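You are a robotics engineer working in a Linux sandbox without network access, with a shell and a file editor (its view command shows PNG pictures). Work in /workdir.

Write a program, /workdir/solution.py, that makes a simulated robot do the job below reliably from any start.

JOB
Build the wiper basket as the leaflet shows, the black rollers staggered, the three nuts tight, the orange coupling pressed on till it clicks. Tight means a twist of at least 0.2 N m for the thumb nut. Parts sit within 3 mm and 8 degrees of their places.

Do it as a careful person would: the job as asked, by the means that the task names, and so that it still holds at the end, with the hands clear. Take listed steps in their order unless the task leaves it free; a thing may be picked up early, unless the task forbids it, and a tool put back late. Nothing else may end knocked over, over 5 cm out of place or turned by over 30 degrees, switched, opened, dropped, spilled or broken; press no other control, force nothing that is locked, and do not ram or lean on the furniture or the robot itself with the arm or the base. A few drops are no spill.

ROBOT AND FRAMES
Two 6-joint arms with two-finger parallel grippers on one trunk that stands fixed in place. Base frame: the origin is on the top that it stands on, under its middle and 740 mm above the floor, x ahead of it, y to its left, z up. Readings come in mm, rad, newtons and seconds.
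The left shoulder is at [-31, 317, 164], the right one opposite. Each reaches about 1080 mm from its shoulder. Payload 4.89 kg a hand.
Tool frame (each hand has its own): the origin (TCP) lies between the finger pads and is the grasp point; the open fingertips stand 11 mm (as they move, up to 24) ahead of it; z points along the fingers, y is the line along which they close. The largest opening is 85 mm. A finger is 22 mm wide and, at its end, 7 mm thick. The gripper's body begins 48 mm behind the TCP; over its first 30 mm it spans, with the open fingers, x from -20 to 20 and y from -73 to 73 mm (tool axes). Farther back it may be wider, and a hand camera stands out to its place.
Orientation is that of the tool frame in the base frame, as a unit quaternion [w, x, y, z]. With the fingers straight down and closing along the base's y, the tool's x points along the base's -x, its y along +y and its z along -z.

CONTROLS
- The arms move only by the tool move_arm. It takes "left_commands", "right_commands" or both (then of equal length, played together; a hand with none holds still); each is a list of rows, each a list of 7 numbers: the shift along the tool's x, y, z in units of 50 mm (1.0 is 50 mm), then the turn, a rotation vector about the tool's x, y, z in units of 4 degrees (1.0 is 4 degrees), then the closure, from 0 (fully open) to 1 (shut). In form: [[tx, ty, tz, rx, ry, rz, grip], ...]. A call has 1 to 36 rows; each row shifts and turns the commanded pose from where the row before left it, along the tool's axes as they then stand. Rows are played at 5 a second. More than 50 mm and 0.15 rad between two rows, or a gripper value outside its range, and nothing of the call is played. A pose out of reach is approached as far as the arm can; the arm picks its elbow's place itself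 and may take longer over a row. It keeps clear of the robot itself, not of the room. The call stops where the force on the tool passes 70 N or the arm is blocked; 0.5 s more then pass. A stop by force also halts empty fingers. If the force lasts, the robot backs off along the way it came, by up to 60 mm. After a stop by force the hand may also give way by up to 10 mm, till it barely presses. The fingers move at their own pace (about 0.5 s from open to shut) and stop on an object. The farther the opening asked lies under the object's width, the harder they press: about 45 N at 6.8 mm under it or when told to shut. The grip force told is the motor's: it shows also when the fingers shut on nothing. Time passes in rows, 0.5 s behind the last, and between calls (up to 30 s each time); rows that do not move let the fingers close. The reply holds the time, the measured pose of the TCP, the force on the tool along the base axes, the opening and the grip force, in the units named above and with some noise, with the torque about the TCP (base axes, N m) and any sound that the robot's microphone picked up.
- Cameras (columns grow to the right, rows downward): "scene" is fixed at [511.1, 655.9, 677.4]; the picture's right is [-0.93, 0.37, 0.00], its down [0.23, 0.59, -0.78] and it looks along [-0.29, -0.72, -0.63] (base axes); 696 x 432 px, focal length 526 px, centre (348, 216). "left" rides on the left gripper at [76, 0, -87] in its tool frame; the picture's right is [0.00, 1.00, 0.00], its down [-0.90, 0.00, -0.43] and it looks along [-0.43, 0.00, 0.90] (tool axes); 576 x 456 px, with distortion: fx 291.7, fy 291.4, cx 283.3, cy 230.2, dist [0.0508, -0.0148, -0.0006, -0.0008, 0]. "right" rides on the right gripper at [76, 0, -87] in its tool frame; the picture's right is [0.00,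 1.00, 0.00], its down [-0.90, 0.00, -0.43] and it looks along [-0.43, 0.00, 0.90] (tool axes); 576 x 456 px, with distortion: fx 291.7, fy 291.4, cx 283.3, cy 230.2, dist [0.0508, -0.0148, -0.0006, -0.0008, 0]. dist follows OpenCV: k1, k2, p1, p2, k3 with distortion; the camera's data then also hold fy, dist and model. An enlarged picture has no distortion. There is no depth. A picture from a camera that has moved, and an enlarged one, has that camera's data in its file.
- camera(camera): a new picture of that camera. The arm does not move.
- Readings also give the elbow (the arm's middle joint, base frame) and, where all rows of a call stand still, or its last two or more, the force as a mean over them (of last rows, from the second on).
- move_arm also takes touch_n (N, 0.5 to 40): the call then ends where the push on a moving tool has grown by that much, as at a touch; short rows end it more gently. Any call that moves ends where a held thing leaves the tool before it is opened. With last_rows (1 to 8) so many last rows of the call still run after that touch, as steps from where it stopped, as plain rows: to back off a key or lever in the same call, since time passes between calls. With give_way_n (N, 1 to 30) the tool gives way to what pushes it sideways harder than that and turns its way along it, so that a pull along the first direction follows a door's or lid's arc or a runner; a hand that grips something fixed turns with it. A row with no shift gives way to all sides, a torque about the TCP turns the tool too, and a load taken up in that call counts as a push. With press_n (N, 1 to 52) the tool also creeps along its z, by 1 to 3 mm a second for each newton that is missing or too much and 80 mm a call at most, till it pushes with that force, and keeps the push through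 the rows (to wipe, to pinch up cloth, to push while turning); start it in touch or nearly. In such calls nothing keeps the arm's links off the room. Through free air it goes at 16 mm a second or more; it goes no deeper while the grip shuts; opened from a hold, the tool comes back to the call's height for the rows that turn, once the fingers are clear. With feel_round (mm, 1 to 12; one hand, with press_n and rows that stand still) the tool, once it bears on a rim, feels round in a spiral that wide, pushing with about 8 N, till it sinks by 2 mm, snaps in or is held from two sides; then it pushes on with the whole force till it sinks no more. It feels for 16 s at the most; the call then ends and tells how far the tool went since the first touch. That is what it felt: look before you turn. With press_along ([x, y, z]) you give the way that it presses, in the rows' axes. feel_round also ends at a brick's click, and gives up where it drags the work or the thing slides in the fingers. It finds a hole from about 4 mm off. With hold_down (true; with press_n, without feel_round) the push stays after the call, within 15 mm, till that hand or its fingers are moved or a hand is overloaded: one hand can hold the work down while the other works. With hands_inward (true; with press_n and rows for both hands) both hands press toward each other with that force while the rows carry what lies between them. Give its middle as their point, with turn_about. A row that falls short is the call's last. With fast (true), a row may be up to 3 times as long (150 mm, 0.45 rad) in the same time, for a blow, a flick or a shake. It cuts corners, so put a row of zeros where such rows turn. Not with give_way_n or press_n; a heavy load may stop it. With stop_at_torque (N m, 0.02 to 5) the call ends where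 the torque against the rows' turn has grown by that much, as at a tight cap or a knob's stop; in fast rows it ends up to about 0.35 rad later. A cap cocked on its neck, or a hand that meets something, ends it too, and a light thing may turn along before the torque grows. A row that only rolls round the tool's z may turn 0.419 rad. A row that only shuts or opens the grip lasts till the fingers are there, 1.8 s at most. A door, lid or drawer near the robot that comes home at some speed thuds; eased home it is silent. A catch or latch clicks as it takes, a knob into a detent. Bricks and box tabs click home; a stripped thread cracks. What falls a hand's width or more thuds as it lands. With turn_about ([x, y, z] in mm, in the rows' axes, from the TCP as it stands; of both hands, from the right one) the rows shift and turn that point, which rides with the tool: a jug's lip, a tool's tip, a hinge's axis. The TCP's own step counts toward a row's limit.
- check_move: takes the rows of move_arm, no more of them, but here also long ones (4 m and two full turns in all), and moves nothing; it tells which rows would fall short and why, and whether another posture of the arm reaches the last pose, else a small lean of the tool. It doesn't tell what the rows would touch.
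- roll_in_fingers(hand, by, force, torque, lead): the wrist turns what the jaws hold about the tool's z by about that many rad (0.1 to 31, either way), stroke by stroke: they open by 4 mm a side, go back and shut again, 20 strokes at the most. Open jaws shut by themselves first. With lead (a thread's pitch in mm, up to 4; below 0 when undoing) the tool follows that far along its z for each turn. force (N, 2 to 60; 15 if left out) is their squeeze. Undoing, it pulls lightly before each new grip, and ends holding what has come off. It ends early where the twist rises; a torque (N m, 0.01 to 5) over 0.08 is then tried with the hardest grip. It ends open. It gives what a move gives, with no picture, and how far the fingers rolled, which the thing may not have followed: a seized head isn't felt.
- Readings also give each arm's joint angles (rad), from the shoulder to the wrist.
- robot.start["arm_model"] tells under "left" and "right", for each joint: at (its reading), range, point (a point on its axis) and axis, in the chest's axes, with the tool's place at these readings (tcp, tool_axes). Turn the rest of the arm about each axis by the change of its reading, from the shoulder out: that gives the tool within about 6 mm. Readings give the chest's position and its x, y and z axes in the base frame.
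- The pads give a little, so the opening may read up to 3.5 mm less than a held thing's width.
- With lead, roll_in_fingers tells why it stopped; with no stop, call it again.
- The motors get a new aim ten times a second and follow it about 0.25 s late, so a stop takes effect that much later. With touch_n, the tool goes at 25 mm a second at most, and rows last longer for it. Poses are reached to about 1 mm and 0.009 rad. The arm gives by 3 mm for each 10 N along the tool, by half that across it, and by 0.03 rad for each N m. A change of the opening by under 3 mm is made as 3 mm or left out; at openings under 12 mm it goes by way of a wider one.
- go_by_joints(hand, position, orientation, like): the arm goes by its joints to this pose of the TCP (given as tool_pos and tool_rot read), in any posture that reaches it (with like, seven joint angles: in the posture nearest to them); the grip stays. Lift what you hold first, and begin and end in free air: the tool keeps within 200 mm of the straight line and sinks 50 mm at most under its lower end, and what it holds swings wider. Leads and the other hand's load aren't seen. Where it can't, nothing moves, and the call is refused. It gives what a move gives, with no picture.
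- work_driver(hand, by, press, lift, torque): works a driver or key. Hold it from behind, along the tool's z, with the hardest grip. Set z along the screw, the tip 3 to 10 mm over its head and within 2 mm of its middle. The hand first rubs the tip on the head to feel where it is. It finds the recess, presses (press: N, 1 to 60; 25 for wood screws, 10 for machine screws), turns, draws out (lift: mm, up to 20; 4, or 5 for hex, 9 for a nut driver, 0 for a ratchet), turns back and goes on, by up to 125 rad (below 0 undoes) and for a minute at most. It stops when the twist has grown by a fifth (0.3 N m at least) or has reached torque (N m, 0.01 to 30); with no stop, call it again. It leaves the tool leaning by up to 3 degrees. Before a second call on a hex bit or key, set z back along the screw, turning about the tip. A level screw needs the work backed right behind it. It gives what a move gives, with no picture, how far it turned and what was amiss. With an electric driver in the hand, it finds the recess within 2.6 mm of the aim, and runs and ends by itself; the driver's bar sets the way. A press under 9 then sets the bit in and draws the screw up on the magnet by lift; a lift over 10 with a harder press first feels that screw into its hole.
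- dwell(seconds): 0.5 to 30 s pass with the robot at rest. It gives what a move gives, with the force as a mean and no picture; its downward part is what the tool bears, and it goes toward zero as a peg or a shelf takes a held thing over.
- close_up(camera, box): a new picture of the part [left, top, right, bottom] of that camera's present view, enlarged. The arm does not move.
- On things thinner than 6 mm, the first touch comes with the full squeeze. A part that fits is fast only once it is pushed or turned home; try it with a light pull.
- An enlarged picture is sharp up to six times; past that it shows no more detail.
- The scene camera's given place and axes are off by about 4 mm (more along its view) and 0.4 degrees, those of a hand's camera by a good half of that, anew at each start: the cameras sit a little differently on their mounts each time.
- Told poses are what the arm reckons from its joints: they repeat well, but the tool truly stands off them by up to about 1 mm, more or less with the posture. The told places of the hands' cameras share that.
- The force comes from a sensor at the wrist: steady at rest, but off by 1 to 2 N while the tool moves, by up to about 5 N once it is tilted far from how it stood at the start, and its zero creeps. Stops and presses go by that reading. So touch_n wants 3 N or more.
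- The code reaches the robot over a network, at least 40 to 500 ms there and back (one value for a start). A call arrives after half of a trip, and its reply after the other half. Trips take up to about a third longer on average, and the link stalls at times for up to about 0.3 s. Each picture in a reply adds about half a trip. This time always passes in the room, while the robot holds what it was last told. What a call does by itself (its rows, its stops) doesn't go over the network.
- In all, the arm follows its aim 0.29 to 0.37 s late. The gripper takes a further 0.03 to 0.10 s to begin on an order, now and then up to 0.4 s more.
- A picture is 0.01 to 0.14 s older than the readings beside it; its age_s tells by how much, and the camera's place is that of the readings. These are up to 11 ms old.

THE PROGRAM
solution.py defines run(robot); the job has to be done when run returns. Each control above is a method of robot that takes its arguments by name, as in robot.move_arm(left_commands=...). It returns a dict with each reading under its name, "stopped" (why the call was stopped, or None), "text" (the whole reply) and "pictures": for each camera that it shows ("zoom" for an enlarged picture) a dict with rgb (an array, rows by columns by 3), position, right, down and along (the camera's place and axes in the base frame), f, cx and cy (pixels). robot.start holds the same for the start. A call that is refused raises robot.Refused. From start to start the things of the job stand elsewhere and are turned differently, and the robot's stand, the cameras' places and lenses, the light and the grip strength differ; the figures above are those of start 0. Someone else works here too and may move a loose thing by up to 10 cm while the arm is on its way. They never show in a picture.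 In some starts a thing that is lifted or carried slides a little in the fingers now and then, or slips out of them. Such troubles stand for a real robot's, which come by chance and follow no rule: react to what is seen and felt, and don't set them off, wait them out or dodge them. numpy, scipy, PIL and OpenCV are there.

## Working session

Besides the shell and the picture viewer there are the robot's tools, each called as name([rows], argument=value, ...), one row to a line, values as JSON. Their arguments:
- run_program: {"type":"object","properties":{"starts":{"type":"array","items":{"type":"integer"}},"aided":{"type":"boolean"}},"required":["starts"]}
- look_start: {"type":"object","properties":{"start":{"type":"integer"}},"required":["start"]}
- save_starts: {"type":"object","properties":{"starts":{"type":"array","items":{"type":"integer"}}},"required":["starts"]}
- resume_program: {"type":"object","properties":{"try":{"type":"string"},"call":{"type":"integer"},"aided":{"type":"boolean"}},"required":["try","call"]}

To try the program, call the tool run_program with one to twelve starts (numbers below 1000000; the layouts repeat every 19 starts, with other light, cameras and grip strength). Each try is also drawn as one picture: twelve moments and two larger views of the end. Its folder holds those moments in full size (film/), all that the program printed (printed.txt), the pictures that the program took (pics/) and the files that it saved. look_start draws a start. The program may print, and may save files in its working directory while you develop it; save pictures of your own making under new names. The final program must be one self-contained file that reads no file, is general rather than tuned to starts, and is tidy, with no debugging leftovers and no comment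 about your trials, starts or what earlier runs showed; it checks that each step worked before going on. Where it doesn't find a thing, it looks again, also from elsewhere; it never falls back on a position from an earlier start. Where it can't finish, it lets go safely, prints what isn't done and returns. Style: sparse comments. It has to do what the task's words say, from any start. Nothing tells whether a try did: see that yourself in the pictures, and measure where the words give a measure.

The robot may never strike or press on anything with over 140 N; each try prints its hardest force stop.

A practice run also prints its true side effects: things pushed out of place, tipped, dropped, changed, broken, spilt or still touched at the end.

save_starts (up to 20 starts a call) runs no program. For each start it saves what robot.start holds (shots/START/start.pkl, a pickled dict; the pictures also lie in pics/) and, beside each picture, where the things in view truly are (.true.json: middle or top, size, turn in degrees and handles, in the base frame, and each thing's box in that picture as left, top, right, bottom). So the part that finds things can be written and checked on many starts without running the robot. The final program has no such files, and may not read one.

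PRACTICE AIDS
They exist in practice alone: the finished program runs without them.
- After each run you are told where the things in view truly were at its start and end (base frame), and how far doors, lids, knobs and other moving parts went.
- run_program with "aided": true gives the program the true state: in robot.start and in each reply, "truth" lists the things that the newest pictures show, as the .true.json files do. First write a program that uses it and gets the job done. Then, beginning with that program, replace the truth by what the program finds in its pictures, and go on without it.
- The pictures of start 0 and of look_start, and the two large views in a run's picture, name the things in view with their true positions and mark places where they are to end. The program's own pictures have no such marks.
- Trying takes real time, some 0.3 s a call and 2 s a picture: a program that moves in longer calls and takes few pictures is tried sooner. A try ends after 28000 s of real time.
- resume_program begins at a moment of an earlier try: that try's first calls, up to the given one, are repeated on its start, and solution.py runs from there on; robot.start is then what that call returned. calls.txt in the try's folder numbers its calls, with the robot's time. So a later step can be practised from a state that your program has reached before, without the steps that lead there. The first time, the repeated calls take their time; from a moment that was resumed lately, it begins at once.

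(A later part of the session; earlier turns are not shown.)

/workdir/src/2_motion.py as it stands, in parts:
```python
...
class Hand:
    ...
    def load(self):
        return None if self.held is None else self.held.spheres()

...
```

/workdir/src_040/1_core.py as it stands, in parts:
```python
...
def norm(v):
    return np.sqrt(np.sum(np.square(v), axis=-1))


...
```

run_program(starts=[215,219,212,61,46,47,50,52,53,54,55,56], aided=true)

```text
start 215: the program ran to its end; ended at 1469 s after 589 calls; force stops 0; side effects: none; picture: runs/042_start215/film.png
truly, at the start (base frame, mm): wiper frame middle [217.0, -1.0, 73.0], turned -93.0 degrees; short roller middle [-12.0, 124.0, 13.0], turned -89.0 degrees; long roller middle [261.0, 193.0, 23.0], turned -125.0 degrees; long roller middle [98.0, 73.0, 23.0], turned -61.0 degrees; long roller middle [189.0, 87.0, 23.0], turned -90.0 degrees; short roller middle [161.0, 170.0, 13.0], turned -64.0 degrees; long roller middle [268.0, 294.0, 23.0], turned -83.0 degrees; long roller middle [139.0, 219.0, 23.0], turned -95.0 degrees; long roller middle [226.0, 132.0, 23.0], turned -92.0 degrees; short roller middle [112.0, 155.0, 13.0], turned -76.0 degrees; top plate middle [231.0, -156.0, 20.0], turned -103.0 degrees; thumb nut middle [100.0, -43.0, 8.0], turned -61.0 degrees; thumb nut middle [76.0, -257.0, 8.0], turned -66.0 degrees; thumb nut middle [10.0, -194.0, 8.0], turned -128.0 degrees; drive coupling middle [182.0, -267.0, 16.0], turned -85.0 degrees; leaflet middle [436.0, -70.0, 133.0], turned -91.0 degrees
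truly, at the end (base frame, mm): wiper frame middle [216.0, -1.0, 73.0], turned -99.0 degrees; short roller middle [238.0, 27.0, 117.0], turned -58.0 degrees; long roller middle [238.0, 27.0, 82.0], turned -127.0 degrees; long roller middle [180.0, 4.0, 62.0], turned -60.0 degrees; long roller middle [229.0, -35.0, 37.0], turned -101.0 degrees; short roller middle [181.0, 4.0, 27.0], turned -60.0 degrees; long roller middle [229.0, -35.0, 107.0], turned -86.0 degrees; long roller middle [180.0, 4.0, 107.0], turned -103.0 degrees; long roller middle [238.0, 27.0, 37.0], turned -83.0 degrees; short roller middle [229.0, -35.0, 72.0], turned -77.0 degrees; top plate middle [215.0, -1.0, 151.0], turned -99.0 degrees; thumb nut middle [180.0, 4.0, 144.0], turned -160.0 degrees; thumb nut middle [238.0, 27.0, 144.0], turned 69.0 degrees; thumb nut middle [229.0, -35.0, 144.0], turned -66.0 degrees; drive coupling middle [215.0, -1.0, 174.0], turned -77.0 degrees
Trouble with "long roller on rod 2 in layer 1": the long roller is not where it was.
The wiper basket is built.

start 219: the program ran to its end; ended at 1560 s after 606 calls; force stops 0; side effects: none; picture: runs/042_start219/film.png
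truly, at the start (base frame, mm): wiper frame middle [164.0, -7.0, 73.0], turned 70.0 degrees; short roller middle [209.0, -293.0, 13.0], turned 79.0 degrees; long roller middle [64.0, -158.0, 23.0], turned 68.0 degrees; long roller middle [113.0, -181.0, 23.0], turned 75.0 degrees; long roller middle [124.0, -125.0, 23.0], turned 108.0 degrees; short roller middle [219.0, -211.0, 13.0], turned 98.0 degrees; long roller middle [340.0, -152.0, 23.0], turned 112.0 degrees; long roller middle [336.0, -88.0, 23.0], turned 79.0 degrees; long roller middle [287.0, 16.0, 23.0], turned 66.0 degrees; short roller middle [289.0, -162.0, 13.0], turned 74.0 degrees; top plate middle [83.0, 182.0, 20.0], turned 57.0 degrees; thumb nut middle [262.0, 103.0, 8.0], turned 93.0 degrees; thumb nut middle [342.0, 206.0, 8.0], turned 104.0 degrees; thumb nut middle [230.0, 225.0, 8.0], turned 54.0 degrees; drive coupling middle [218.0, 361.0, 16.0], turned 81.0 degrees
truly, at the end (base frame, mm): wiper frame middle [163.0, -5.0, 73.0], turned 70.0 degrees; long roller middle [136.0, -28.0, 82.0], turned 69.0 degrees; long roller middle [198.0, -17.0, 62.0], turned 81.0 degrees; long roller middle [157.0, 30.0, 37.0], turned 136.0 degrees; long roller middle [198.0, -17.0, 107.0], turned 79.0 degrees; long roller middle [136.0, -28.0, 37.0], turned 59.0 degrees; short roller middle [197.0, -16.0, 27.0], turned 69.0 degrees; top plate middle [163.0, -4.0, 151.0], turned 70.0 degrees; thumb nut middle [197.0, -17.0, 144.0], turned 93.0 degrees; thumb nut middle [136.0, -28.0, 144.0], turned -52.0 degrees; thumb nut middle [157.0, 31.0, 144.0], turned 3.0 degrees; drive coupling middle [163.0, -4.0, 174.0], turned 87.0 degrees
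Trouble with "nut on rod 2": the nut has slipped out of the fingers.
The wiper basket is built.

start 212: the program ran to its end; ended at 1445 s after 558 calls; force stops 0; side effects: none; picture: runs/042_start212/film.png
truly, at the start (base frame, mm): wiper frame middle [132.0, 94.0, 73.0], turned 119.0 degrees; short roller middle [155.0, -198.0, 13.0], turned 113.0 degrees; long roller middle [-19.0, -221.0, 23.0], turned 77.0 degrees; long roller middle [60.0, -159.0, 23.0], turned 119.0 degrees; long roller middle [106.0, -54.0, 23.0], turned 109.0 degrees; short roller middle [221.0, -167.0, 13.0], turned 73.0 degrees; long roller middle [106.0, -234.0, 23.0], turned 100.0 degrees; long roller middle [132.0, -114.0, 23.0], turned 87.0 degrees; long roller middle [273.0, 59.0, 23.0], turned 61.0 degrees; short roller middle [263.0, -56.0, 13.0], turned 100.0 degrees; top plate middle [82.0, 257.0, 20.0], turned 76.0 degrees; thumb nut middle [274.0, 150.0, 8.0], turned 99.0 degrees; thumb nut middle [249.0, 240.0, 8.0], turned 59.0 degrees; thumb nut middle [303.0, 286.0, 8.0], turned 124.0 degrees
truly, at the end (base frame, mm): wiper frame middle [132.0, 96.0, 73.0], turned 119.0 degrees; short roller middle [132.0, 60.0, 117.0], turned 44.0 degrees; long roller middle [101.0, 114.0, 107.0], turned -132.0 degrees; long roller middle [131.0, 59.0, 82.0], turned 118.0 degrees; long roller middle [101.0, 114.0, 37.0], turned 83.0 degrees; short roller middle [101.0, 114.0, 72.0], turned 26.0 degrees; long roller middle [163.0, 114.0, 107.0], turned 101.0 degrees; long roller middle [163.0, 113.0, 62.0], turned 88.0 degrees; long roller middle [131.0, 60.0, 37.0], turned 71.0 degrees; short roller middle [164.0, 113.0, 27.0], turned 101.0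 degrees; top plate middle [132.0, 96.0, 151.0], turned 119.0 degrees; thumb nut middle [164.0, 113.0, 144.0], turned 9.0 degrees; thumb nut middle [131.0, 60.0, 144.0], turned -57.0 degrees; thumb nut middle [101.0, 115.0, 144.0], turned -141.0 degrees; drive coupling middle [132.0, 96.0, 174.0], turned 106.0 degrees
Trouble with "long roller on rod 2 in layer 1": the long roller is not where it was.
The wiper basket is built.

start 61: the program ran to its end; ended at 1448 s after 604 calls; force stops 0; side effects: none; picture: runs/042_start61/film.png
truly, at the start (base frame, mm): wiper frame middle [139.0, 19.0, 73.0], turned 69.0 degrees; short roller middle [272.0, -251.0, 13.0], turned 56.0 degrees; long roller middle [54.0, -194.0, 23.0], turned 84.0 degrees; long roller middle [131.0, -234.0, 23.0], turned 82.0 degrees; long roller middle [106.0, -161.0, 23.0], turned 63.0 degrees; short roller middle [301.0, -170.0, 13.0], turned 79.0 degrees; long roller middle [175.0, -299.0, 23.0], turned 103.0 degrees; long roller middle [97.0, -86.0, 23.0], turned 122.0 degrees; long roller middle [169.0, -153.0, 23.0], turned 125.0 degrees; short roller middle [327.0, -89.0, 13.0], turned 76.0 degrees; top plate middle [80.0, 205.0, 20.0], turned 62.0 degrees; thumb nut middle [304.0, 117.0, 8.0], turned 83.0 degrees; thumb nut middle [325.0, 220.0, 8.0], turned 53.0 degrees; thumb nut middle [220.0, 245.0, 8.0], turned 83.0 degrees; drive coupling middle [160.0, 338.0, 16.0], turned 121.0 degrees
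truly, at the end (base frame, mm): wiper frame middle [139.0, 20.0, 73.0], turned 70.0 degrees; short roller middle [111.0, -3.0, 117.0], turned 56.0 degrees; long roller middle [111.0, -3.0, 82.0], turned 65.0 degrees; long roller middle [173.0, 7.0, 107.0], turned 83.0 degrees; long roller middle [173.0, 7.0, 62.0], turned 63.0 degrees; short roller middle [133.0, 56.0, 72.0], turned 82.0 degrees; long roller middle [133.0, 56.0, 107.0], turned 100.0 degrees; long roller middle [133.0, 56.0, 37.0], turned 78.0 degrees; long roller middle [111.0, -3.0, 37.0], turned 177.0 degrees; short roller middle [172.0, 8.0, 27.0], turned 82.0 degrees; top plate middle [140.0, 21.0, 151.0], turned 69.0 degrees; thumb nut middle [173.0, 8.0, 144.0], turned 112.0 degrees; thumb nut middle [133.0, 56.0, 144.0], turned -34.0 degrees; thumb nut middle [111.0, -3.0, 144.0], turned -16.0 degrees; drive coupling middle [140.0, 21.0, 174.0], turned 124.0 degrees
Trouble with "long roller on rod 2 in layer 1": the long roller has slipped out of the fingers.
Trouble with "long roller on rod 2 in layer 3": the long roller is not where it was.
The wiper basket is built.

start 46: the program ran to its end; ended at 1435 s after 540 calls; force stops 0; side effects: none; picture: runs/042_start46/film.png
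truly, at the start (base frame, mm): wiper frame middle [208.0, 19.0, 73.0], turned -85.0 degrees; long roller middle [262.0, 189.0, 23.0], turned -105.0 degrees; long roller middle [88.0, 122.0, 23.0], turned -55.0 degrees; long roller middle [138.0, 103.0, 23.0], turned -75.0 degrees; short roller middle [197.0, 109.0, 13.0], turned -103.0 degrees; long roller middle [211.0, 262.0, 23.0], turned -55.0 degrees; long roller middle [131.0, 281.0, 23.0], turned -56.0 degrees; long roller middle [67.0, 59.0, 23.0], turned -71.0 degrees; short roller middle [187.0, 197.0, 13.0], turned -68.0 degrees; top plate middle [227.0, -147.0, 20.0], turned -54.0 degrees; thumb nut middle [75.0, -125.0, 8.0], turned -78.0 degrees; thumb nut middle [39.0, -212.0, 8.0], turned -79.0 degrees; thumb nut middle [116.0, -211.0, 8.0], turned -55.0 degrees; drive coupling middle [143.0, -281.0, 16.0], turned -113.0 degrees; leaflet middle [459.0, -95.0, 133.0], turned -78.0 degrees
truly, at the end (base frame, mm): wiper frame middle [208.0, 19.0, 73.0], turned -94.0 degrees; short roller middle [227.0, 49.0, 117.0], turned -87.0 degrees; long roller middle [227.0, 49.0, 82.0], turned -105.0 degrees; long roller middle [172.0, 22.0, 62.0], turned -77.0 degrees; long roller middle [224.0, -13.0, 37.0], turned -68.0 degrees; short roller middle [171.0, 22.0, 27.0], turned -123.0 degrees; long roller middle [171.0, 22.0, 107.0], turned -64.0 degrees; long roller middle [224.0, -13.0, 107.0], turned -63.0 degrees; long roller middle [227.0, 49.0, 37.0], turned -69.0 degrees; short roller middle [224.0, -13.0, 72.0], turned -90.0 degrees; top plate middle [207.0, 20.0, 151.0], turned -94.0 degrees; thumb nut middle [172.0, 22.0, 144.0], turned -43.0 degrees; thumb nut middle [228.0, 49.0, 144.0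], turned 85.0 degrees; thumb nut middle [223.0, -13.0, 144.0], turned 18.0 degrees; drive coupling middle [207.0, 20.0, 174.0], turned -121.0 degrees
The wiper basket is built.

start 47: the program ran to its end; ended at 1390 s after 552 calls; force stops 0; side effects: none; picture: runs/042_start47/film.png
truly, at the start (base frame, mm): wiper frame middle [151.0, 7.0, 73.0], turned -85.0 degrees; long roller middle [270.0, 242.0, 23.0], turned -83.0 degrees; long roller middle [310.0, 133.0, 23.0], turned -90.0 degrees; long roller middle [252.0, 135.0, 23.0], turned -73.0 degrees; short roller middle [102.0, 231.0, 13.0], turned -127.0 degrees; long roller middle [105.0, 287.0, 23.0], turned -104.0 degrees; long roller middle [71.0, 125.0, 23.0], turned -108.0 degrees; long roller middle [238.0, 82.0, 23.0], turned -80.0 degrees; short roller middle [181.0, 137.0, 13.0], turned -97.0 degrees; top plate middle [279.0, -28.0, 20.0], turned -94.0 degrees; thumb nut middle [123.0, -129.0, 8.0], turned -106.0 degrees; thumb nut middle [45.0, -146.0, 8.0], turned -52.0 degrees; thumb nut middle [-4.0, -242.0, 8.0], turned -88.0 degrees; drive coupling middle [270.0, -139.0, 16.0], turned -52.0 degrees; leaflet middle [482.0, 49.0, 133.0], turned -84.0 degrees
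truly, at the end (base frame, mm): wiper frame middle [151.0, 7.0, 73.0], turned -87.0 degrees; long roller middle [115.0, 5.0, 107.0], turned -83.0 degrees; long roller middle [167.0, 39.0, 82.0], turned -84.0 degrees; long roller middle [115.0, 5.0, 62.0], turned -68.0 degrees; short roller middle [170.0, -23.0, 72.0], turned -116.0 degrees; long roller middle [170.0, -23.0, 107.0], turned -146.0 degrees; long roller middle [167.0, 39.0, 37.0], turned -100.0 degrees; long roller middle [170.0, -23.0, 37.0], turned -111.0 degrees; short roller middle [114.0, 5.0, 27.0], turned -92.0 degrees; top plate middle [151.0, 6.0, 151.0], turned -87.0 degrees; thumb nut middle [115.0, 5.0, 144.0], turned -137.0 degrees; thumb nut middle [171.0, -23.0, 144.0], turned -141.0 degrees; thumb nut middle [167.0, 39.0, 144.0], turned 57.0 degrees; drive coupling middle [151.0, 7.0, 174.0], turned -50.0 degrees
Trouble with "long roller on rod 3 in layer 2": the long roller is not where it was.
The wiper basket is built.

start 50: the program ran to its end; ended at 820 s after 306 calls; force stops 0; side effects: none; picture: runs/042_start50/film.png
truly, at the start (base frame, mm): wiper frame middle [194.0, 29.0, 73.0], turned -123.0 degrees; short roller middle [60.0, 289.0, 13.0], turned -109.0 degrees; long roller middle [297.0, 108.0, 23.0], turned -100.0 degrees; long roller middle [191.0, 149.0, 23.0], turned -61.0 degrees; short roller middle [8.0, 171.0, 13.0], turned -129.0 degrees; long roller middle [182.0, 243.0, 23.0], turned -109.0 degrees; long roller middle [234.0, 204.0, 23.0], turned -56.0 degrees; long roller middle [35.0, 85.0, 23.0], turned -125.0 degrees; short roller middle [129.0, 237.0, 13.0], turned -66.0 degrees; top plate middle [248.0, -165.0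, 20.0], turned -94.0 degrees; thumb nut middle [89.0, -47.0, 8.0], turned -60.0 degrees; thumb nut middle [77.0, -148.0, 8.0], turned -66.0 degrees; thumb nut middle [115.0, -299.0, 8.0], turned -123.0 degrees; drive coupling middle [271.0, -259.0, 16.0], turned -81.0 degrees; leaflet middle [454.0, 12.0, 133.0], turned -83.0 degrees
truly, at the end (base frame, mm): wiper frame middle [194.0, 29.0, 73.0], turned -123.0 degrees; short roller middle [60.0, 289.0, 13.0], turned -109.0 degrees; long roller middle [163.0, 49.0, 107.0], turned -84.0 degrees; long roller middle [225.0, 45.0, 37.0], turned -101.0 degrees; long roller middle [191.0, -7.0, 37.0], turned -49.0 degrees; short roller middle [191.0, -6.0, 72.0], turned -127.0 degrees; long roller middle [174.0, 408.0, 12.0], turned -177.0 degrees; long roller middle [226.0, 45.0, 82.0], turned -46.0 degrees; long roller middle [163.0, 49.0, 62.0], turned -123.0 degrees; short roller middle [163.0, 49.0, 27.0], turned -115.0 degrees; top plate middle [248.0, -165.0, 20.0], turned -94.0 degrees; thumb nut middle [89.0, -47.0, 8.0], turned -60.0 degrees; thumb nut middle [77.0, -148.0, 8.0], turned -66.0 degrees; thumb nut middle [115.0, -299.0, 8.0], turned -123.0 degrees; drive coupling middle [271.0, -259.0, 16.0], turned -81.0 degrees
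Trouble with "long roller on rod 1 in layer 3": the long roller has slipped out of the fingers.
Trouble with "long roller on rod 2 in layer 3": no long roller is in reach.
Trouble with "long roller on rod 2 in layer 3": no long roller is in reach.
Trouble with "long roller on rod 2 in layer 3": no long roller is in reach.
Trouble with "long roller on rod 2 in layer 3": no long roller is in reach.
Trouble with "long roller on rod 2 in layer 3": no long roller is in reach.
Trouble with "long roller on rod 2 in layer 3": no long roller is in reach.
Trouble with "long roller on rod 2 in layer 3": no long roller is in reach.
Trouble with "long roller on rod 2 in layer 3": no long roller is in reach.
Not done: long roller on rod 2 in layer 3; short roller on rod 3 in layer 3; top plate on the rods; nut on rod 1; nut on rod 1 tight; nut on rod 2; nut on rod 2 tight; nut on rod 3; nut on rod 3 tight; coupling on the hub; coupling pressed home.

start 52: the program ran to its end; ended at 1347 s after 532 calls; force stops 0; side effects: none; picture: runs/042_start52/film.png
truly, at the start (base frame, mm): wiper frame middle [222.0, 41.0, 73.0], turned -116.0 degrees; short roller middle [-25.0, 206.0, 13.0], turned -75.0 degrees; long roller middle [273.0, 297.0, 23.0], turned -58.0 degrees; long roller middle [192.0, 262.0, 23.0], turned -61.0 degrees; long roller middle [86.0, 49.0, 23.0], turned -119.0 degrees; short roller middle [109.0, 197.0, 13.0], turned -63.0 degrees; long roller middle [116.0, 248.0, 23.0], turned -110.0 degrees; long roller middle [186.0, 140.0, 23.0], turned -77.0 degrees; short roller middle [22.0, 107.0, 13.0], turned -113.0 degrees; top plate middle [260.0, -105.0, 20.0], turned -99.0 degrees; thumb nut middle [134.0, -61.0, 8.0], turned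 -99.0 degrees; thumb nut middle [80.0, -118.0, 8.0], turned -113.0 degrees; thumb nut middle [54.0, -168.0, 8.0], turned -98.0 degrees; drive coupling middle [297.0, -210.0, 16.0], turned -100.0 degrees; leaflet middle [476.0, 96.0, 133.0], turned -94.0 degrees
truly, at the end (base frame, mm): wiper frame middle [222.0, 41.0, 73.0], turned -116.0 degrees; short roller middle [252.0, 61.0, 117.0], turned -71.0 degrees; long roller middle [189.0, 57.0, 107.0], turned -60.0 degrees; long roller middle [189.0, 57.0, 62.0], turned -81.0 degrees; long roller middle [251.0, 61.0, 37.0], turned -120.0 degrees; short roller middle [189.0, 56.0, 27.0], turned -63.0 degrees; long roller middle [224.0, 5.0, 107.0], turned -101.0 degrees; long roller middle [252.0, 61.0, 82.0], turned -120.0 degrees; long roller middle [224.0, 5.0, 37.0], turned -90.0 degrees; short roller middle [224.0, 5.0, 72.0], turned -113.0 degrees; top plate middle [221.0, 41.0, 151.0], turned -117.0 degrees; thumb nut middle [189.0, 57.0, 144.0], turned -129.0 degrees; thumb nut middle [224.0, 5.0, 144.0], turned -24.0 degrees; thumb nut middle [252.0, 61.0, 144.0], turned -141.0 degrees; drive coupling middle [221.0, 41.0, 174.0], turned -108.0 degrees
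Trouble with "coupling on the hub": the part is not to be seen in its place.
The wiper basket is built.

start 53: the program ran to its end; ended at 1649 s after 622 calls; force stops 0; side effects: none; picture: runs/042_start53/film.png
truly, at the start (base frame, mm): wiper frame middle [206.0, -10.0, 73.0], turned -81.0 degrees; long roller middle [301.0, 271.0, 23.0], turned -79.0 degrees; long roller middle [224.0, 282.0, 23.0], turned -58.0 degrees; long roller middle [310.0, 82.0, 23.0], turned -89.0 degrees; short roller middle [59.0, 284.0, 13.0], turned -88.0 degrees; long roller middle [165.0, 308.0, 23.0], turned -120.0 degrees; long roller middle [141.0, 255.0, 23.0], turned -110.0 degrees; long roller middle [17.0, 129.0, 23.0], turned -109.0 degrees; short roller middle [79.0, 224.0, 13.0], turned -64.0 degrees; top plate middle [248.0, -157.0, 20.0], turned -62.0 degrees; thumb nut middle [98.0, -123.0, 8.0], turned -83.0 degrees; thumb nut middle [38.0, -91.0, 8.0], turned -96.0 degrees; thumb nut middle [43.0, -157.0, 8.0], turned -64.0 degrees; drive coupling middle [148.0, -276.0, 16.0], turned -52.0 degrees; leaflet middle [457.0, 124.0, 133.0], turned -85.0 degrees
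truly, at the end (base frame, mm): wiper frame middle [203.0, -9.0, 73.0], turned -89.0 degrees; long roller middle [166.0, -9.0, 107.0], turned -86.0 degrees; long roller middle [222.0, -40.0, 37.0], turned -97.0 degrees; short roller middle [222.0, -39.0, 72.0], turned -95.0 degrees; long roller middle [221.0, -39.0, 107.0], turned -128.0 degrees; long roller middle [166.0, -9.0, 62.0], turned -105.0 degrees; top plate middle [202.0, -8.0, 151.0], turned -89.0 degrees; thumb nut middle [167.0, -9.0, 144.0], turned -60.0 degrees; thumb nut middle [221.0, -40.0, 144.0], turned -94.0 degrees; thumb nut middle [220.0, 23.0, 144.0], turned -164.0 degrees; drive coupling middle [202.0, -8.0, 174.0], turned -27.0 degrees; leaflet middle [457.0, 124.0, 133.0], turned -85.0 degrees
Trouble with "long roller on rod 2 in layer 1": the long roller is not where it was.
Trouble with "coupling on the hub": the coupling has slipped out of the fingers.
The wiper basket is built.

start 54: the program ran to its end; ended at 1265 s after 546 calls; force stops 0; side effects: none; picture: runs/042_start54/film.png
truly, at the start (base frame, mm): wiper frame middle [142.0, -9.0, 73.0], turned -126.0 degrees; short roller middle [57.0, 242.0, 13.0], turned -125.0 degrees; long roller middle [344.0, 171.0, 23.0], turned -71.0 degrees; long roller middle [292.0, 177.0, 23.0], turned -92.0 degrees; long roller middle [306.0, 107.0, 23.0], turned -97.0 degrees; short roller middle [110.0, 150.0, 13.0], turned -115.0 degrees; long roller middle [123.0, 234.0, 23.0], turned -60.0 degrees; long roller middle [9.0, 96.0, 23.0], turned -115.0 degrees; long roller middle [207.0, 107.0, 23.0], turned -91.0 degrees; short roller middle [162.0, 148.0, 13.0], turned -79.0 degrees; top plate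 middle [311.0, -166.0, 20.0], turned -86.0 degrees; thumb nut middle [79.0, -124.0, 8.0], turned -57.0 degrees; thumb nut middle [131.0, -189.0, 8.0], turned -127.0 degrees; thumb nut middle [191.0, -195.0, 8.0], turned -79.0 degrees; drive coupling middle [245.0, -341.0, 16.0], turned -120.0 degrees; leaflet middle [506.0, 36.0, 133.0], turned -87.0 degrees
truly, at the end (base frame, mm): wiper frame middle [140.0, -9.0, 73.0], turned -127.0 degrees; short roller middle [173.0, 5.0, 117.0], turned -125.0 degrees; long roller middle [136.0, -45.0, 107.0], turned -70.0 degrees; long roller middle [173.0, 5.0, 82.0], turned -94.0 degrees; long roller middle [112.0, 12.0, 62.0], turned -67.0 degrees; short roller middle [136.0, -45.0, 72.0], turned -103.0 degrees; long roller middle [112.0, 12.0, 107.0], turned -62.0 degrees; long roller middle [173.0, 5.0, 37.0], turned -118.0 degrees; long roller middle [136.0, -45.0, 37.0], turned -82.0 degrees; short roller middle [112.0, 12.0, 27.0], turned -87.0 degrees; top plate middle [140.0, -9.0, 151.0], turned -127.0 degrees; thumb nut middle [111.0, 12.0, 144.0], turned -47.0 degrees; thumb nut middle [136.0, -45.0, 144.0], turned -62.0 degrees; thumb nut middle [173.0, 5.0, 144.0], turned -168.0 degrees; drive coupling middle [140.0, -9.0, 174.0], turned -150.0 degrees
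The wiper basket is built.

start 55: the program ran to its end; ended at 1384 s after 549 calls; force stops 0; side effects: none; picture: runs/042_start55/film.png
truly, at the start (base frame, mm): wiper frame middle [143.0, 37.0, 73.0], turned -65.0 degrees; long roller middle [265.0, 229.0, 23.0], turned -102.0 degrees; long roller middle [204.0, 235.0, 23.0], turned -96.0 degrees; long roller middle [182.0, 180.0, 23.0], turned -88.0 degrees; short roller middle [-12.0, 180.0, 13.0], turned -94.0 degrees; long roller middle [249.0, 312.0, 23.0], turned -53.0 degrees; long roller middle [251.0, 111.0, 23.0], turned -75.0 degrees; long roller middle [9.0, 127.0, 23.0], turned -90.0 degrees; short roller middle [67.0, 185.0, 13.0], turned -72.0 degrees; top plate middle [210.0, -131.0, 20.0], turned -111.0 degrees; thumb nut middle [100.0, -136.0, 8.0], turned -103.0 degrees; thumb nut middle [5.0, -194.0, 8.0], turned -67.0 degrees; thumb nut middle [125.0, -260.0, 8.0], turned -54.0 degrees; drive coupling middle [244.0, -241.0, 16.0], turned -62.0 degrees; leaflet middle [436.0, 71.0, 133.0], turned -91.0 degrees
truly, at the end (base frame, mm): wiper frame middle [142.0, 35.0, 73.0], turned -66.0 degrees; short roller middle [146.0, 71.0, 117.0], turned -67.0 degrees; long roller middle [109.0, 20.0, 107.0], turned -104.0 degrees; long roller middle [146.0, 71.0, 82.0], turned -96.0 degrees; long roller middle [145.0, 71.0, 37.0], turned -60.0 degrees; short roller middle [171.0, 14.0, 72.0], turned -95.0 degrees; long roller middle [171.0, 14.0, 107.0], turned -23.0 degrees; long roller middle [171.0, 14.0, 37.0], turned -66.0 degrees; long roller middle [108.0, 20.0, 62.0], turned -109.0 degrees; short roller middle [109.0, 21.0, 27.0], turned 33.0 degrees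; top plate middle [141.0, 36.0, 151.0], turned -66.0 degrees; thumb nut middle [109.0, 21.0, 144.0], turned -121.0 degrees; thumb nut middle [171.0, 14.0, 144.0], turned -136.0 degrees; thumb nut middle [145.0, 71.0, 144.0], turned 127.0 degrees; drive coupling middle [141.0, 36.0, 174.0], turned -79.0 degrees
The wiper basket is built.

start 56: the program ran to its end; ended at 1458 s after 589 calls; force stops 0; side effects: none; picture: runs/042_start56/film.png
truly, at the start (base frame, mm): wiper frame middle [144.0, -2.0, 73.0], turned -82.0 degrees; short roller middle [3.0, 240.0, 13.0], turned -57.0 degrees; long roller middle [280.0, 274.0, 23.0], turned -97.0 degrees; long roller middle [190.0, 217.0, 23.0], turned -111.0 degrees; long roller middle [332.0, 41.0, 23.0], turned -91.0 degrees; short roller middle [-20.0, 171.0, 13.0], turned -104.0 degrees; long roller middle [251.0, 185.0, 23.0], turned -76.0 degrees; long roller middle [133.0, 228.0, 23.0], turned -88.0 degrees; long roller middle [240.0, 106.0, 23.0], turned -87.0 degrees; short roller middle [38.0, 90.0, 13.0], turned -67.0 degrees; top plate middle [300.0, -188.0, 20.0], turned -94.0 degrees; thumb nut middle [5.0, -129.0, 8.0], turned -105.0 degrees; thumb nut middle [136.0, -210.0, 8.0], turned -56.0 degrees; thumb nut middle [129.0, -282.0, 8.0], turned -70.0 degrees; drive coupling middle [236.0, -317.0, 16.0], turned -62.0 degrees; leaflet middle [489.0, -95.0, 133.0], turned -90.0 degrees
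truly, at the end (base frame, mm): wiper frame middle [142.0, -3.0, 73.0], turned -84.0 degrees; long roller middle [163.0, -32.0, 107.0], turned -100.0 degrees; short roller middle [163.0, -32.0, 72.0], turned -101.0 degrees; long roller middle [106.0, -7.0, 62.0], turned -99.0 degrees; long roller middle [106.0, -7.0, 107.0], turned -59.0 degrees; long roller middle [163.0, -33.0, 37.0], turned -80.0 degrees; short roller middle [106.0, -7.0, 27.0], turned -91.0 degrees; top plate middle [142.0, -3.0, 151.0], turned -84.0 degrees; thumb nut middle [106.0, -7.0, 144.0], turned -117.0 degrees; thumb nut middle [163.0, -32.0, 144.0], turned -154.0 degrees; thumb nut middle [157.0, 30.0, 144.0], turned -172.0 degrees; drive coupling middle [142.0, -3.0, 174.0], turned -64.0 degrees
Trouble with "nut on rod 3": the nut has slipped out of the fingers.
The wiper basket is built.
```

```bash
cd /workdir; tail -32 runs/042_start50/log.txt | cut -c1-220; ls runs/042_start50/film; cat > t20.py <<'E'
import pickle,numpy as np,glob
np.set_printoptions(precision=1,suppress=True,linewidth=200)
for f in sorted(glob.glob('runs/042_start*/out.pkl')):
    O=pickle.load(open(f,'rb'))
    print('==',f[5:-8],O[0]['name'],'tilt',round(O[0]['pose'][4]*57.3),'plate shift',O[0]['b'][:2],'n',len(O),'plain',[float(round(t['d1'][2],1)) for t in O if t['d1'][2]<=8.3])
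    for t in O:
        def rel(x):
            if x[0] is None or x[1] is None: return '-'
            return '%s t%s'%(np.array(x[0][0])-np.array(x[1][0]),x[0][1])
        if t['d1'][2]>8.3: print('  o%.1f'%np.linalg.norm(t['o']),'d1 %.1f'%t['d1'][2],rel(t['t1']),'| d2',t['d2'],'f2',t['f2'].round(0),rel(t['t2']))
E
python3 t20.py
```

```text
572  seen 0.81 [1.6 7.1 -9.5] [-0.1 1.0 0.0] #49
572 TROUBLE long roller on rod 2 in layer 3 no long roller is in reach
572 === ck 17 call 231/230 LOCATE
590  basket 0.84 [0.7 0.0 0.4] -0.21 [0.3 -0.1] #50
628 things plat 248,-162 0.92; nut 76,-148 0.92; nut 114,-300 0.87; nut 88,-46 0.85; shor 61,289 0.82; coup 270,-259 0.77; long 173,400 0.61;
628 === ck 18 call 248/248 long roller on rod 2 in layer 3
640 hover left long roller [173.4 400.0] [150.0 -38.0] 10.30
640   rests 0:0.21 90:0.33 90:0.89
640  seen 0.89 [1.9 7.6 -9.5] [-0.1 1.0 0.0] #51
640 TROUBLE long roller on rod 2 in layer 3 no long roller is in reach
640 === ck 19 call 251/250 LOCATE
650  basket 0.84 [-0.2 0.5 0.6] 0.00 [0.3 -0.1] #52
687 things plat 248,-161 0.92; nut 77,-148 0.92; nut 115,-300 0.87; nut 88,-46 0.85; shor 61,289 0.81; coup 270,-259 0.78; long 174,401 0.60;
687 === ck 20 call 267/267 long roller on rod 2 in layer 3
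702 hover left long roller [173.8 400.7] [-30.0 38.0] 12.20
702   rests 0:0.08 90:0.88 90:0.88
702  seen 0.88 [1.6 6.5 -9.5] [-0.1 1.0 0.0] #53
702 TROUBLE long roller on rod 2 in layer 3 no long roller is in reach
702 === ck 21 call 270/269 LOCATE
718  basket 0.86 [-0.3 0.6 -0.5] 0.12 [0.2 0.1] #54
754 things plat 248,-162 0.92; nut 88,-46 0.88; nut 114,-301 0.87; shor 61,289 0.79; nut 78,-148 0.77; coup 270,-259 0.77; long 174,410 LYING 0.58;
754 === ck 22 call 287/287 long roller on rod 2 in layer 3
754 TROUBLE long roller on rod 2 in layer 3 no long roller is in reach
754 === ck 23 call 287/287 LOCATE
766  basket 0.82 [-0.2 -0.1 -0.1] 0.27 [0.1 0.2] #55
800 things nut 76,-148 0.92; plat 248,-161 0.92; nut 114,-300 0.87; shor 61,289 0.85; nut 88,-46 0.85; coup 270,-259 0.74; long 174,400 0.56;
800 === ck 24 call 301/301 long roller on rod 2 in layer 3
813 hover left long roller [173.7 400.5] [150.0 -38.0] 10.55
813   rests 0:0.20 90:0.31 90:0.90
813  seen 0.90 [1.5 6.8 -9.5] [-0.1 1.0 0.0] #56
813 TROUBLE long roller on rod 2 in layer 3 no long roller is in reach
820 END
00_0s.png
01_30s.png
02_72s.png
03_113s.png
04_164s.png
05_233s.png
06_354s.png
07_474s.png
08_590s.png
09_658s.png
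10_766s.png
11_820s.png
== 042_start212 left tilt -29 plate shift [0. 0.] n 10 plain [7.3, 7.2, 7.8, 7.6, 7.1, 7.5, 7.0]
  o2.0 d1 10.5 [ 0. -1. 32.] t4 | d2 [-0.7  1.6  6.4] f2 [0. 2. 8.] [ 0.  0. 28.] t1
  o2.5 d1 13.2 [ 2.  0. 34.] t0 | d2 [-2.5  0.2  6.4] f2 [-3.  1.  8.] [ 1.  1. 28.] t3
  o0.0 d1 9.4 [ 0.  0. 29.] t2 | d2 [ 1.  -0.3  7.8] f2 [-0.  1.  8.] [ 0.  0. 28.] t2
== 042_start215 right tilt -22 plate shift [-0.4  0.1] n 10 plain [7.1, 6.9, 7.2, 7.2, 7.3, 6.8]
  o1.0 d1 12.0 [ 2.  0. 34.] t1 | d2 [0.  0.6 6.5] f2 [-1.  0.  7.] [ 2.  0. 28.] t8
  o1.5 d1 14.1 [ 3.  1. 35.] t1 | d2 [-1.4  0.2  6.3] f2 [-1. -1.  8.] [ 1.  0. 28.] t4
  o2.5 d1 13.9 [-3.  1. 35.] t0 | d2 [ 2.4 -0.6  6.6] f2 [ 0. -0.  8.] [-1.  0. 28.] t3
  o2.0 d1 10.8 [ 0.  0. 32.] t1 | d2 [-1.   0.3  6.9] f2 [-2.  2.  8.] [ 0.  0. 28.] t1
== 042_start219 left tilt -23 plate shift [-0.1  0.2] n 10 plain [6.5, 6.7, 7.1, 6.9, 6.8, 5.3, 6.6]
  o1.0 d1 8.4 [ 0.  0. 30.] t0 | d2 [ 0.  -1.2  5.9] f2 [-1.  0.  8.] [ 0.  0. 28.] t1
  o1.5 d1 11.7 [ 0.  0. 34.] t2 | d2 [-0.2  2.   5.9] f2 [-0.  2.  8.] [ 0.  0. 28.] t3
  o1.5 d1 11.3 [ 0.  0. 33.] t1 | d2 [-0.6  2.   5.9] f2 [0. 1. 7.] [ 0.  0. 28.] t0
== 042_start46 right tilt -22 plate shift [-0.2  0.1] n 10 plain [7.3, 7.7, 7.1, 7.4, 7.3, 7.0, 7.4, 7.8]
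  o1.0 d1 9.6 [ 1.  1. 30.] t5 | d2 [0.8 1.7 7.6] f2 [-1. -1.  8.] [ 0.  1. 28.] t5
  o1.5 d1 9.2 [ 1.  0. 30.] t2 | d2 [-0.6 -0.6  6.9] f2 [ 1. -2.  8.] [ 0.  1. 28.] t2
== 042_start47 right tilt 0 plate shift [-0.1 -0.2] n 10 plain [7.3, 7.6, 8.0, 7.6]
  o2.0 d1 10.8 [ 1.  1. 32.] t4 | d2 [-1.3 -1.5  6.8] f2 [-1. -1.  7.] [ 1.  0. 28.] t2
  o0.0 d1 12.2 [ 2. -1. 34.] t1 | d2 [-0.2 -0.   6.4] f2 [-3.  1.  8.] [ 0.  0. 28.] t1
  o1.5 d1 9.4 [ 0.  1. 30.] t2 | d2 [-0.5  0.   7.2] f2 [ 0. -2.  8.] [-1.  1. 28.] t2
  o2.5 d1 12.5 [ 1.  1. 34.] t4 | d2 [-0.1 -1.8  6.6] f2 [-1. -2.  7.] [ 1.  0. 28.] t4
  o1.0 d1 12.3 [ 1. -3. 34.] t3 | d2 [1.2 1.1 6.3] f2 [-1.  2.  8.] [ 1. -1. 28.] t4
  o2.0 d1 11.3 [-2.  0. 32.] t7 | d2 [2.2 0.4 6.8] f2 [ 1. -0.  8.] [-1.  1. 28.] t5
== 042_start52 right tilt 0 plate shift [-0.2 -0. ] n 10 plain [7.6, 7.9, 8.2, 7.5, 7.9]
  o2.0 d1 11.3 [ 1.  1. 32.] t4 | d2 [-2.6  1.3  6.5] f2 [-1. -0.  8.] [ 0.  2. 28.] t4
  o1.5 d1 8.8 [ 1.  1. 30.] t3 | d2 [-0.   1.8  6.6] f2 [-2. -1.  8.] [ 0.  1. 28.] t4
  o2.5 d1 14.4 [-2.  3. 35.] t1 | d2 [ 2.5 -1.2  6.7] f2 [-0. -1.  8.] [ 0.  0. 28.] t1
  o1.0 d1 10.6 [ 0.  0. 32.] t1 | d2 [-0.7  0.   6.6] f2 [-1. -0.  7.] [ 0.  0. 28.] t1
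  o2.0 d1 12.8 [ 0.  2. 34.] t4 | d2 [ 0.4 -0.7  6.4] f2 [ 0. -0.  8.] [ 0.  1. 27.] t4
== 042_start53 right tilt 0 plate shift [-0.3  0.2] n 10 plain [7.0, 6.8, 6.8, 8.3, 6.5, 6.6, 8.0, 6.6, 6.6]
  o0.0 d1 11.9 [ 1.  0. 34.] t2 | d2 [ 1.3 -1.2  5.9] f2 [-1.  1.  8.] [ 1.  0. 28.] t1
== 042_start54 right tilt -22 plate shift [0. 0.] n 10 plain [6.9, 6.4, 6.8, 6.9, 7.0, 7.2]
  o2.0 d1 13.6 [-1. -1. 34.] t4 | d2 [0.6 0.4 7.1] f2 [0. 2. 8.] [ 0. -1. 28.] t3
  o1.5 d1 8.8 [ 0.  0. 31.] t3 | d2 [0.4 0.2 5.7] f2 [2. 0. 8.] [-1.  0. 28.] t2
  o2.5 d1 11.7 [-1. -3. 34.] t3 | d2 [1.5 2.3 5.9] f2 [-0.  1.  8.] [-1. -1. 28.] t4
  o2.0 d1 16.2 [ 3. -1. 34.] t3 | d2 [-1.2  1.8  9.6] f2 [-2.  2.  8.] [ 1.  1. 28.] t6
== 042_start55 right tilt -12 plate shift [-0.1  0.2] n 10 plain [7.3, 7.2, 7.3, 7.8, 7.4, 7.3]
  o1.5 d1 10.0 [ 0.  1. 32.] t4 | d2 [-0.4 -1.1  5.7] f2 [-2. -1.  8.] [ 0.  0. 28.] t2
  o2.5 d1 14.1 [ 0. -3. 35.] t0 | d2 [1.  2.4 6.5] f2 [-0. -0.  8.] [ 0. -1. 28.] t3
  o1.0 d1 12.1 [ 1. -1. 34.] t3 | d2 [-1.3 -0.1  6.2] f2 [-2.  2.  8.] [ 0. -1. 28.] t2
  o2.0 d1 11.4 [ 1.  0. 33.] t1 | d2 [-2.2 -0.3  6.4] f2 [-2.  1.  8.] [-1.  0. 28.] t2
== 042_start56 right tilt -22 plate shift [ 0.  -0.2] n 10 plain [6.7, 6.8, 7.3, 6.5, 7.6, 7.9, 7.0]
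  o2.0 d1 13.5 [ 0. -3. 35.] t0 | d2 [0.1 1.4 6.5] f2 [-0.  0.  8.] [-1. -2. 28.] t6
  o2.5 d1 11.4 [ 0. -1. 33.] t3 | d2 [2.7 0.2 6.2] f2 [2. 2. 8.] [ 0.  0. 28.] t2
  o0.0 d1 8.3 [ 0.  1. 32.] t3 | d2 [-0.9 -1.5  3.6] f2 [ 2. -0.  8.] [ 0.  1. 28.] t2
== 042_start61 left tilt -42 plate shift [0.1 0.2] n 10 plain [6.9, 6.9, 7.2, 7.7, 7.3, 8.2, 7.0, 6.7]
  o2.5 d1 12.5 [ 5.  0. 33.] t13 | d2 [-0.1  0.8  8.1] f2 [-1. -0.  8.] [ 2.  1. 29.] t12
  o2.0 d1 12.8 [ 0.  1. 35.] t2 | d2 [ 0.4 -1.   4.8] f2 [ 1. -1.  7.] [ 0.  0. 28.] t3
```

```bash
cd /workdir; cat src/1_core.py; sed -n '1,/^class Hand/p' src/2_motion.py
```

```text
"""Builds the wiper basket: nine rollers, top plate, three thumb nuts, drive coupling.

Lengths are in mm, angles in rad. A tool pose is (x, y, z, yaw, tilt): the jaws close along a level
line, the hand camera stands toward the azimuth yaw, and tilt leans the wrist toward the camera.
"""
from contextlib import contextmanager, suppress

import cv2
import numpy as np
from scipy.sparse.csgraph import dijkstra
from scipy.spatial.distance import cdist
from scipy.spatial.transform import Rotation

PI = np.pi
DEG = PI / 180
UP = np.array([0.0, 0.0, 1.0])
SIDE = {'left': 1, 'right': -1}
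FULL_GAP = 85.0
CAMERA_AT = np.array([76.0, 0.0, -87.0])


class Trouble(Exception):
    """A step did not work."""


class Stuck(Trouble):
    """A part did not go home, but all is still where it was."""


class Short(Trouble):
    """The arm could not follow a way, but it has touched nothing."""


# ---------------------------------------------------------------- geometry

def wrap(angle, period=2 * PI):
    return (angle + period / 2) % period - period / 2


def norm(v):
    return np.sqrt(np.sum(np.square(v), axis=-1))


def dot(a, b):
    return np.sum(a * b, axis=-1)


def unit(v):
    return v / np.maximum(norm(v), 1e-9)[..., None]


def heading(angle):
    angle = np.asarray(angle, float)
    return np.stack([np.cos(angle), np.sin(angle), 0 * angle], -1)


def turn(rotvec):
    return Rotation.from_rotvec(rotvec).as_matrix()


def tool_axes(pose):
    """Rotation matrices (columns x, y, z) of one pose or of an array of poses."""
    pose = np.asarray(pose, float)
    out, tilt = heading(pose[..., 3]), pose[..., 4, None]
    x = out * np.cos(tilt) - UP * np.sin(tilt)
    z = -out * np.sin(tilt) - UP * np.cos(tilt)
    return np.stack([x, np.cross(z, x), z], -1)


def pose_of(position, axes):
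    yaw = np.arctan2(axes[0, 1], -axes[1, 1])
    return np.r_[position, yaw, np.arctan2(-axes[2, 0], -axes[2, 2])]


def shifted(pose, shift):
    return np.asarray(pose, float) + np.r_[shift, 0, 0]


def backed_off(poses, distance):
    poses = np.array(poses, float)
    poses[..., :3] -= np.asarray(distance)[..., None] * tool_axes(poses)[..., 2]
    return poses


def tip_reach(gap):
    """How far the fingertips stand ahead of the TCP."""
    return np.sqrt(57.1 ** 2 - (gap / 2 - 5.1) ** 2) - 32.4


def chain(a, b, radius, count):
    """Spheres (x, y, z, r) along the line from a to b."""
    share = np.linspace(0, 1, count)[:, None]
    centres = np.asarray(a)[..., None, :] * (1 - share) + np.asarray(b)[..., None, :] * share
    return np.concatenate([centres, np.full(centres.shape[:-1] + (1,), radius)], -1)


def hand_spheres(gap):
    """The gripper and its camera as spheres in the tool frame."""
    y, z = gap / 2, tip_reach(gap)
    half = [(0, y + 24, z - 46, 12), (0, y / 2 + 42, z - 66, 13), (0, 58, z - 86, 15), (0, 18, -80, 24)]
    for x in (-1, 1):
        half += [(6.5 * x, y + 4, z - 5, 5.5), (5 * x, y + 7, z - 15, 8), (5 * x, y + 7, z - 29, 8),
                 (9 * x, y + 9, z - 44, 10), (10 * x, y / 2 + 11, z / 2 - 54, 10), (9 * x, 9, -60, 12)]
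    half = np.array(half, float)
    rest = [(0, 0, -112, 41), (0, 0, -150, 42), (0, 0, -195, 42), (-41, 0, -86, 20), (-41, 0, -105, 20),
            (81, 0, -98, 20), (55, 0, -112, 13)]
    return np.concatenate([half, half * [1, -1, 1, 1], rest])


class Posture:
    """Joint angles and link spheres of one arm for an array of tool poses (elbow up, wrist ahead)."""

    def __init__(self, side, poses):
        poses = np.atleast_2d(poses)
        self.tcp, self.axes = poses[:, :3], tool_axes(poses)
        x, z = self.axes[..., 0], self.axes[..., 2]
        base = np.array([60.0, 420.0 * side, 164.0])
        wrist3 = self.tcp - 242 * z
        span = norm((wrist3 - base)[:, :2])
        swing = np.arctan2(*(wrist3 - base)[:, 1::-1].T) + side * np.arcsin(134 / np.maximum(span, 135))
        ahead = heading(swing)
        inward = side * np.cross(ahead, UP)

        def leaning(angle):
            return np.sin(angle)[:, None] * ahead + np.cos(angle)[:, None] * UP

        link = leaning(wrap(np.arctan2(dot(z, ahead), z[:, 2]) - PI) + PI / 2)
        wrist2 = wrist3 - 100 * link
        out, rise = dot(wrist2 - base, ahead), wrist2[:, 2] - base[2]
        bend = np.arccos(np.clip((out ** 2 + rise ** 2 - 425 ** 2 - 392 ** 2) / (2 * 425 * 392), -1, 1))
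        lift = np.arctan2(out, rise) - np.arctan2(392 * np.sin(bend), 425 + 392 * np.cos(bend))
        self.roll = -side * np.arctan2(dot(np.cross(-link, x), z), dot(-link, x))
        self.bend = bend  #dev
        rough = swing + PI + side * self.roll
        self.unwound_yaw = rough + wrap(poses[:, 3] - rough)
        self.ok = ((span > 160) & (bend > 0.3) & (bend < 2.73) & (lift > -1.5) & (np.abs(wrap(swing)) < 2.8)
                   & (np.abs(self.roll) < 2.95) & (np.abs(dot(z, inward)) < 0.93))
        shoulder = base + 138 * inward
        elbow = shoulder + 425 * leaning(lift)
        foot = np.broadcast_to(base, shoulder.shape)
        self.trunk = np.concatenate([chain(foot - 150 * UP, foot - 110 * UP, 76, 2),
                                     chain(foot - 70 * UP, foot + 10 * UP, 66, 3),
                                     chain(foot + 50 * inward, shoulder + 20 * inward, 63, 3),
                                     chain(shoulder, elbow, 56, 11)[:, 1:],
                                     chain(elbow + 45 * inward, elbow, 42, 1)], 1)
        self.forearm = np.concatenate([chain(elbow, elbow - 131 * inward, 64, 4),
                                       chain(elbow - 131 * inward, wrist2 - 127 * inward, 44, 11)[:, 1:]], 1)
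        self.wrist = np.concatenate([chain(wrist2 - 145 * inward, wrist2, 46, 4),
                                     chain(wrist2 - 20 * link, wrist3, 46, 4),
                                     chain(wrist3 - 20 * z, wrist3, 46, 2)], 1)

    def carry(self, spheres):
        """Spheres of the tool frame, in the base frame."""
        centres = self.tcp[:, None] + np.einsum('nij,kj->nki', self.axes, spheres[:, :3])
        radii = np.broadcast_to(spheres[:, 3:], centres.shape[:-1] + (1,))
        return np.concatenate([centres, radii], -1)

    def spheres(self, gap, trunk_margin=0):
        trunk = self.trunk + [0, 0, 0, trunk_margin]
        return np.concatenate([trunk, self.forearm, self.wrist, self.carry(hand_spheres(gap))], 1)


def gap_between(a, b):
    """Least gap between two sets of spheres, for each pose."""
    squared = (np.sum(a[..., :3] ** 2, -1)[..., :, None] + np.sum(b[..., :3] ** 2, -1)[..., None, :]
               - 2 * a[..., :3] @ np.swapaxes(b[..., :3], -1, -2))
    return (np.sqrt(np.maximum(squared, 0)) - a[..., :, None, 3] - b[..., None, :, 3]).min((-1, -2))


def gap_to_posts(spheres, posts):
    """Least gap between spheres and upright cylinders (x, y, radius, bottom, top), for each pose."""
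    if not len(posts) or not len(spheres):
        return np.full(len(spheres), np.inf)
    s, p = spheres[..., None, :], np.asarray(posts, float)
    across = np.hypot(s[..., 0] - p[:, 0], s[..., 1] - p[:, 1]) - p[:, 2]
    along = np.maximum(s[..., 2] - p[:, 4], p[:, 3] - s[..., 2])
    gap = np.hypot(np.maximum(across, 0), np.maximum(along, 0)) + np.minimum(np.maximum(across, along), 0)
    return (gap - s[..., 3]).min((-1, -2))


MAST_POSTS = [(0, 0, 51, 0, 50), (0, 0, 44, 50, 90), (-80, 0, 37, 86, 122), (-35, 0, 30, 86, 106),
              (10, 0, 30, 86, 106), (40, 0, 30, 86, 106), (62, 12, 17, 86, 106), (62, -12, 17, 86, 106)]
MAST_POLE = chain([0, 0, 105.0], [-155, 0, 810.0], 22, 30)
MAST_SPHERES = np.concatenate([MAST_POLE] + [
    chain([x, y, low + 0.5 * min(r, (high - low) / 2)], [x, y, high - 0.8 * min(r, (high - low) / 2)], r, 2)
    for x, y, r, low, high in MAST_POSTS])


# ---------------------------------------------------------------- motion

SPARE = 10
SHORT = 'it fell short'


class Room:
    """What the arms have to keep clear of."""

    def __init__(self):
        self.hands = []
        self.things = []
        self.basket = None
        self.leaflet = None

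    def other(self, hand):
        return next(other for other in self.hands if other is not hand)

    def blockers(self):
        """Spheres round what hides the bench from a camera."""
        loads = [hand.carried().spheres() for hand in self.hands if hand.held]
        basket = [self.basket.spheres()] if self.basket else []
        return np.concatenate([hand.spheres(hand.pose) for hand in self.hands] + loads + basket + [MAST_SPHERES])

    def fixed_gap(self, s):
        x, y, z, r = np.moveaxis(s, -1, 0)
        gap = np.maximum(620 - np.abs(y), z - 280)
        if self.leaflet is None:
            return (np.minimum.reduce([gap, 620 - x, x + 280]) - r).min(-1)
        foot, back = self.leaflet[:2], heading(self.leaflet[2])[:2]
        deep, aside = (s[..., :2] - foot) @ back, (s[..., :2] - foot) @ [-back[1], back[0]]
        face, edge = np.maximum.reduce([0.45 * z - 0.89 * deep, -deep, z - 266, deep - 200]), np.abs(aside) - 210
        board = np.hypot(np.maximum(face, 0), np.maximum(edge, 0))
        wall = (self.leaflet[3] - x) * np.sign(back[0])
        return (np.minimum.reduce([gap, board, wall]) - r).min(-1)

    def slack(self, hand, poses, gap=None, load=None, skip=None, beside=None):
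        """For each pose, the room that is left beyond the safety margins; below zero it is not safe.

        beside holds the poses of the other hand, which otherwise counts as parked.
        """
        shape, poses = np.shape(poses)[:-1], np.reshape(poses, (-1, 5))
        arm = Posture(hand.side, poses)
        tool = arm.carry(hand_spheres(hand.gap if gap is None else gap))
        floor = (tool[..., 2] - tool[..., 3]).min(-1) - (270 if self.leaflet is None else 0)
        own = [gap_between(tool, arm.trunk[:, :2]) - 10, gap_between(tool, arm.trunk[:, 2:]) - 21,
               gap_between(arm.wrist, arm.trunk) - 28, gap_between(tool, arm.forearm) - 20]
        if load is not None:
            tool = np.concatenate([tool, arm.carry(load)], 1)
            own.append(gap_between(arm.carry(load), arm.trunk) - 4)
        whole = np.concatenate([arm.trunk[:, 5:], arm.forearm, arm.wrist, tool], 1)
        loose = [post for thing in self.things if thing is not skip for post in thing.posts()]
        gaps = own + [3 * floor, gap_to_posts(tool, MAST_POSTS) - 6, gap_between(whole, MAST_POLE) - 12,
                      5 * self.fixed_gap(whole[:, :5]), self.fixed_gap(whole[:, 5:]) - 10,
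                      gap_to_posts(tool, loose) - 4]
        if self.basket is not None and skip is not self.basket:
            gaps.append(gap_to_posts(tool, self.basket.posts()) - 2)
        gaps += [np.maximum(stride(poses, spot, wrap) - 30, -3) for spot in hand.dead_ends]
        self.why = gaps  #dev
        slack, other = np.min(gaps + [np.where(arm.ok, 99, -12)], 0), self.other(hand)
        for pose in [other.parking] if beside is None else beside:
            fair = slack > -20
            slack[fair] = np.minimum(slack[fair], gap_between(whole[fair], other.spheres(pose, 20)) - 10)
        return slack.reshape(shape)


def stride(a, b, unwind=np.positive):
    """The length of a step between poses, with turns counted at the camera's radius."""
    step = np.subtract(b, a)
    return np.maximum(norm(step[..., :3]), 150 * np.hypot(unwind(step[..., 3]), 1.5 * step[..., 4]))


def line(a, b, spacing=10.0):
    return np.linspace(a, b, int(stride(a, b) / spacing) + 2)


class Hand:
```

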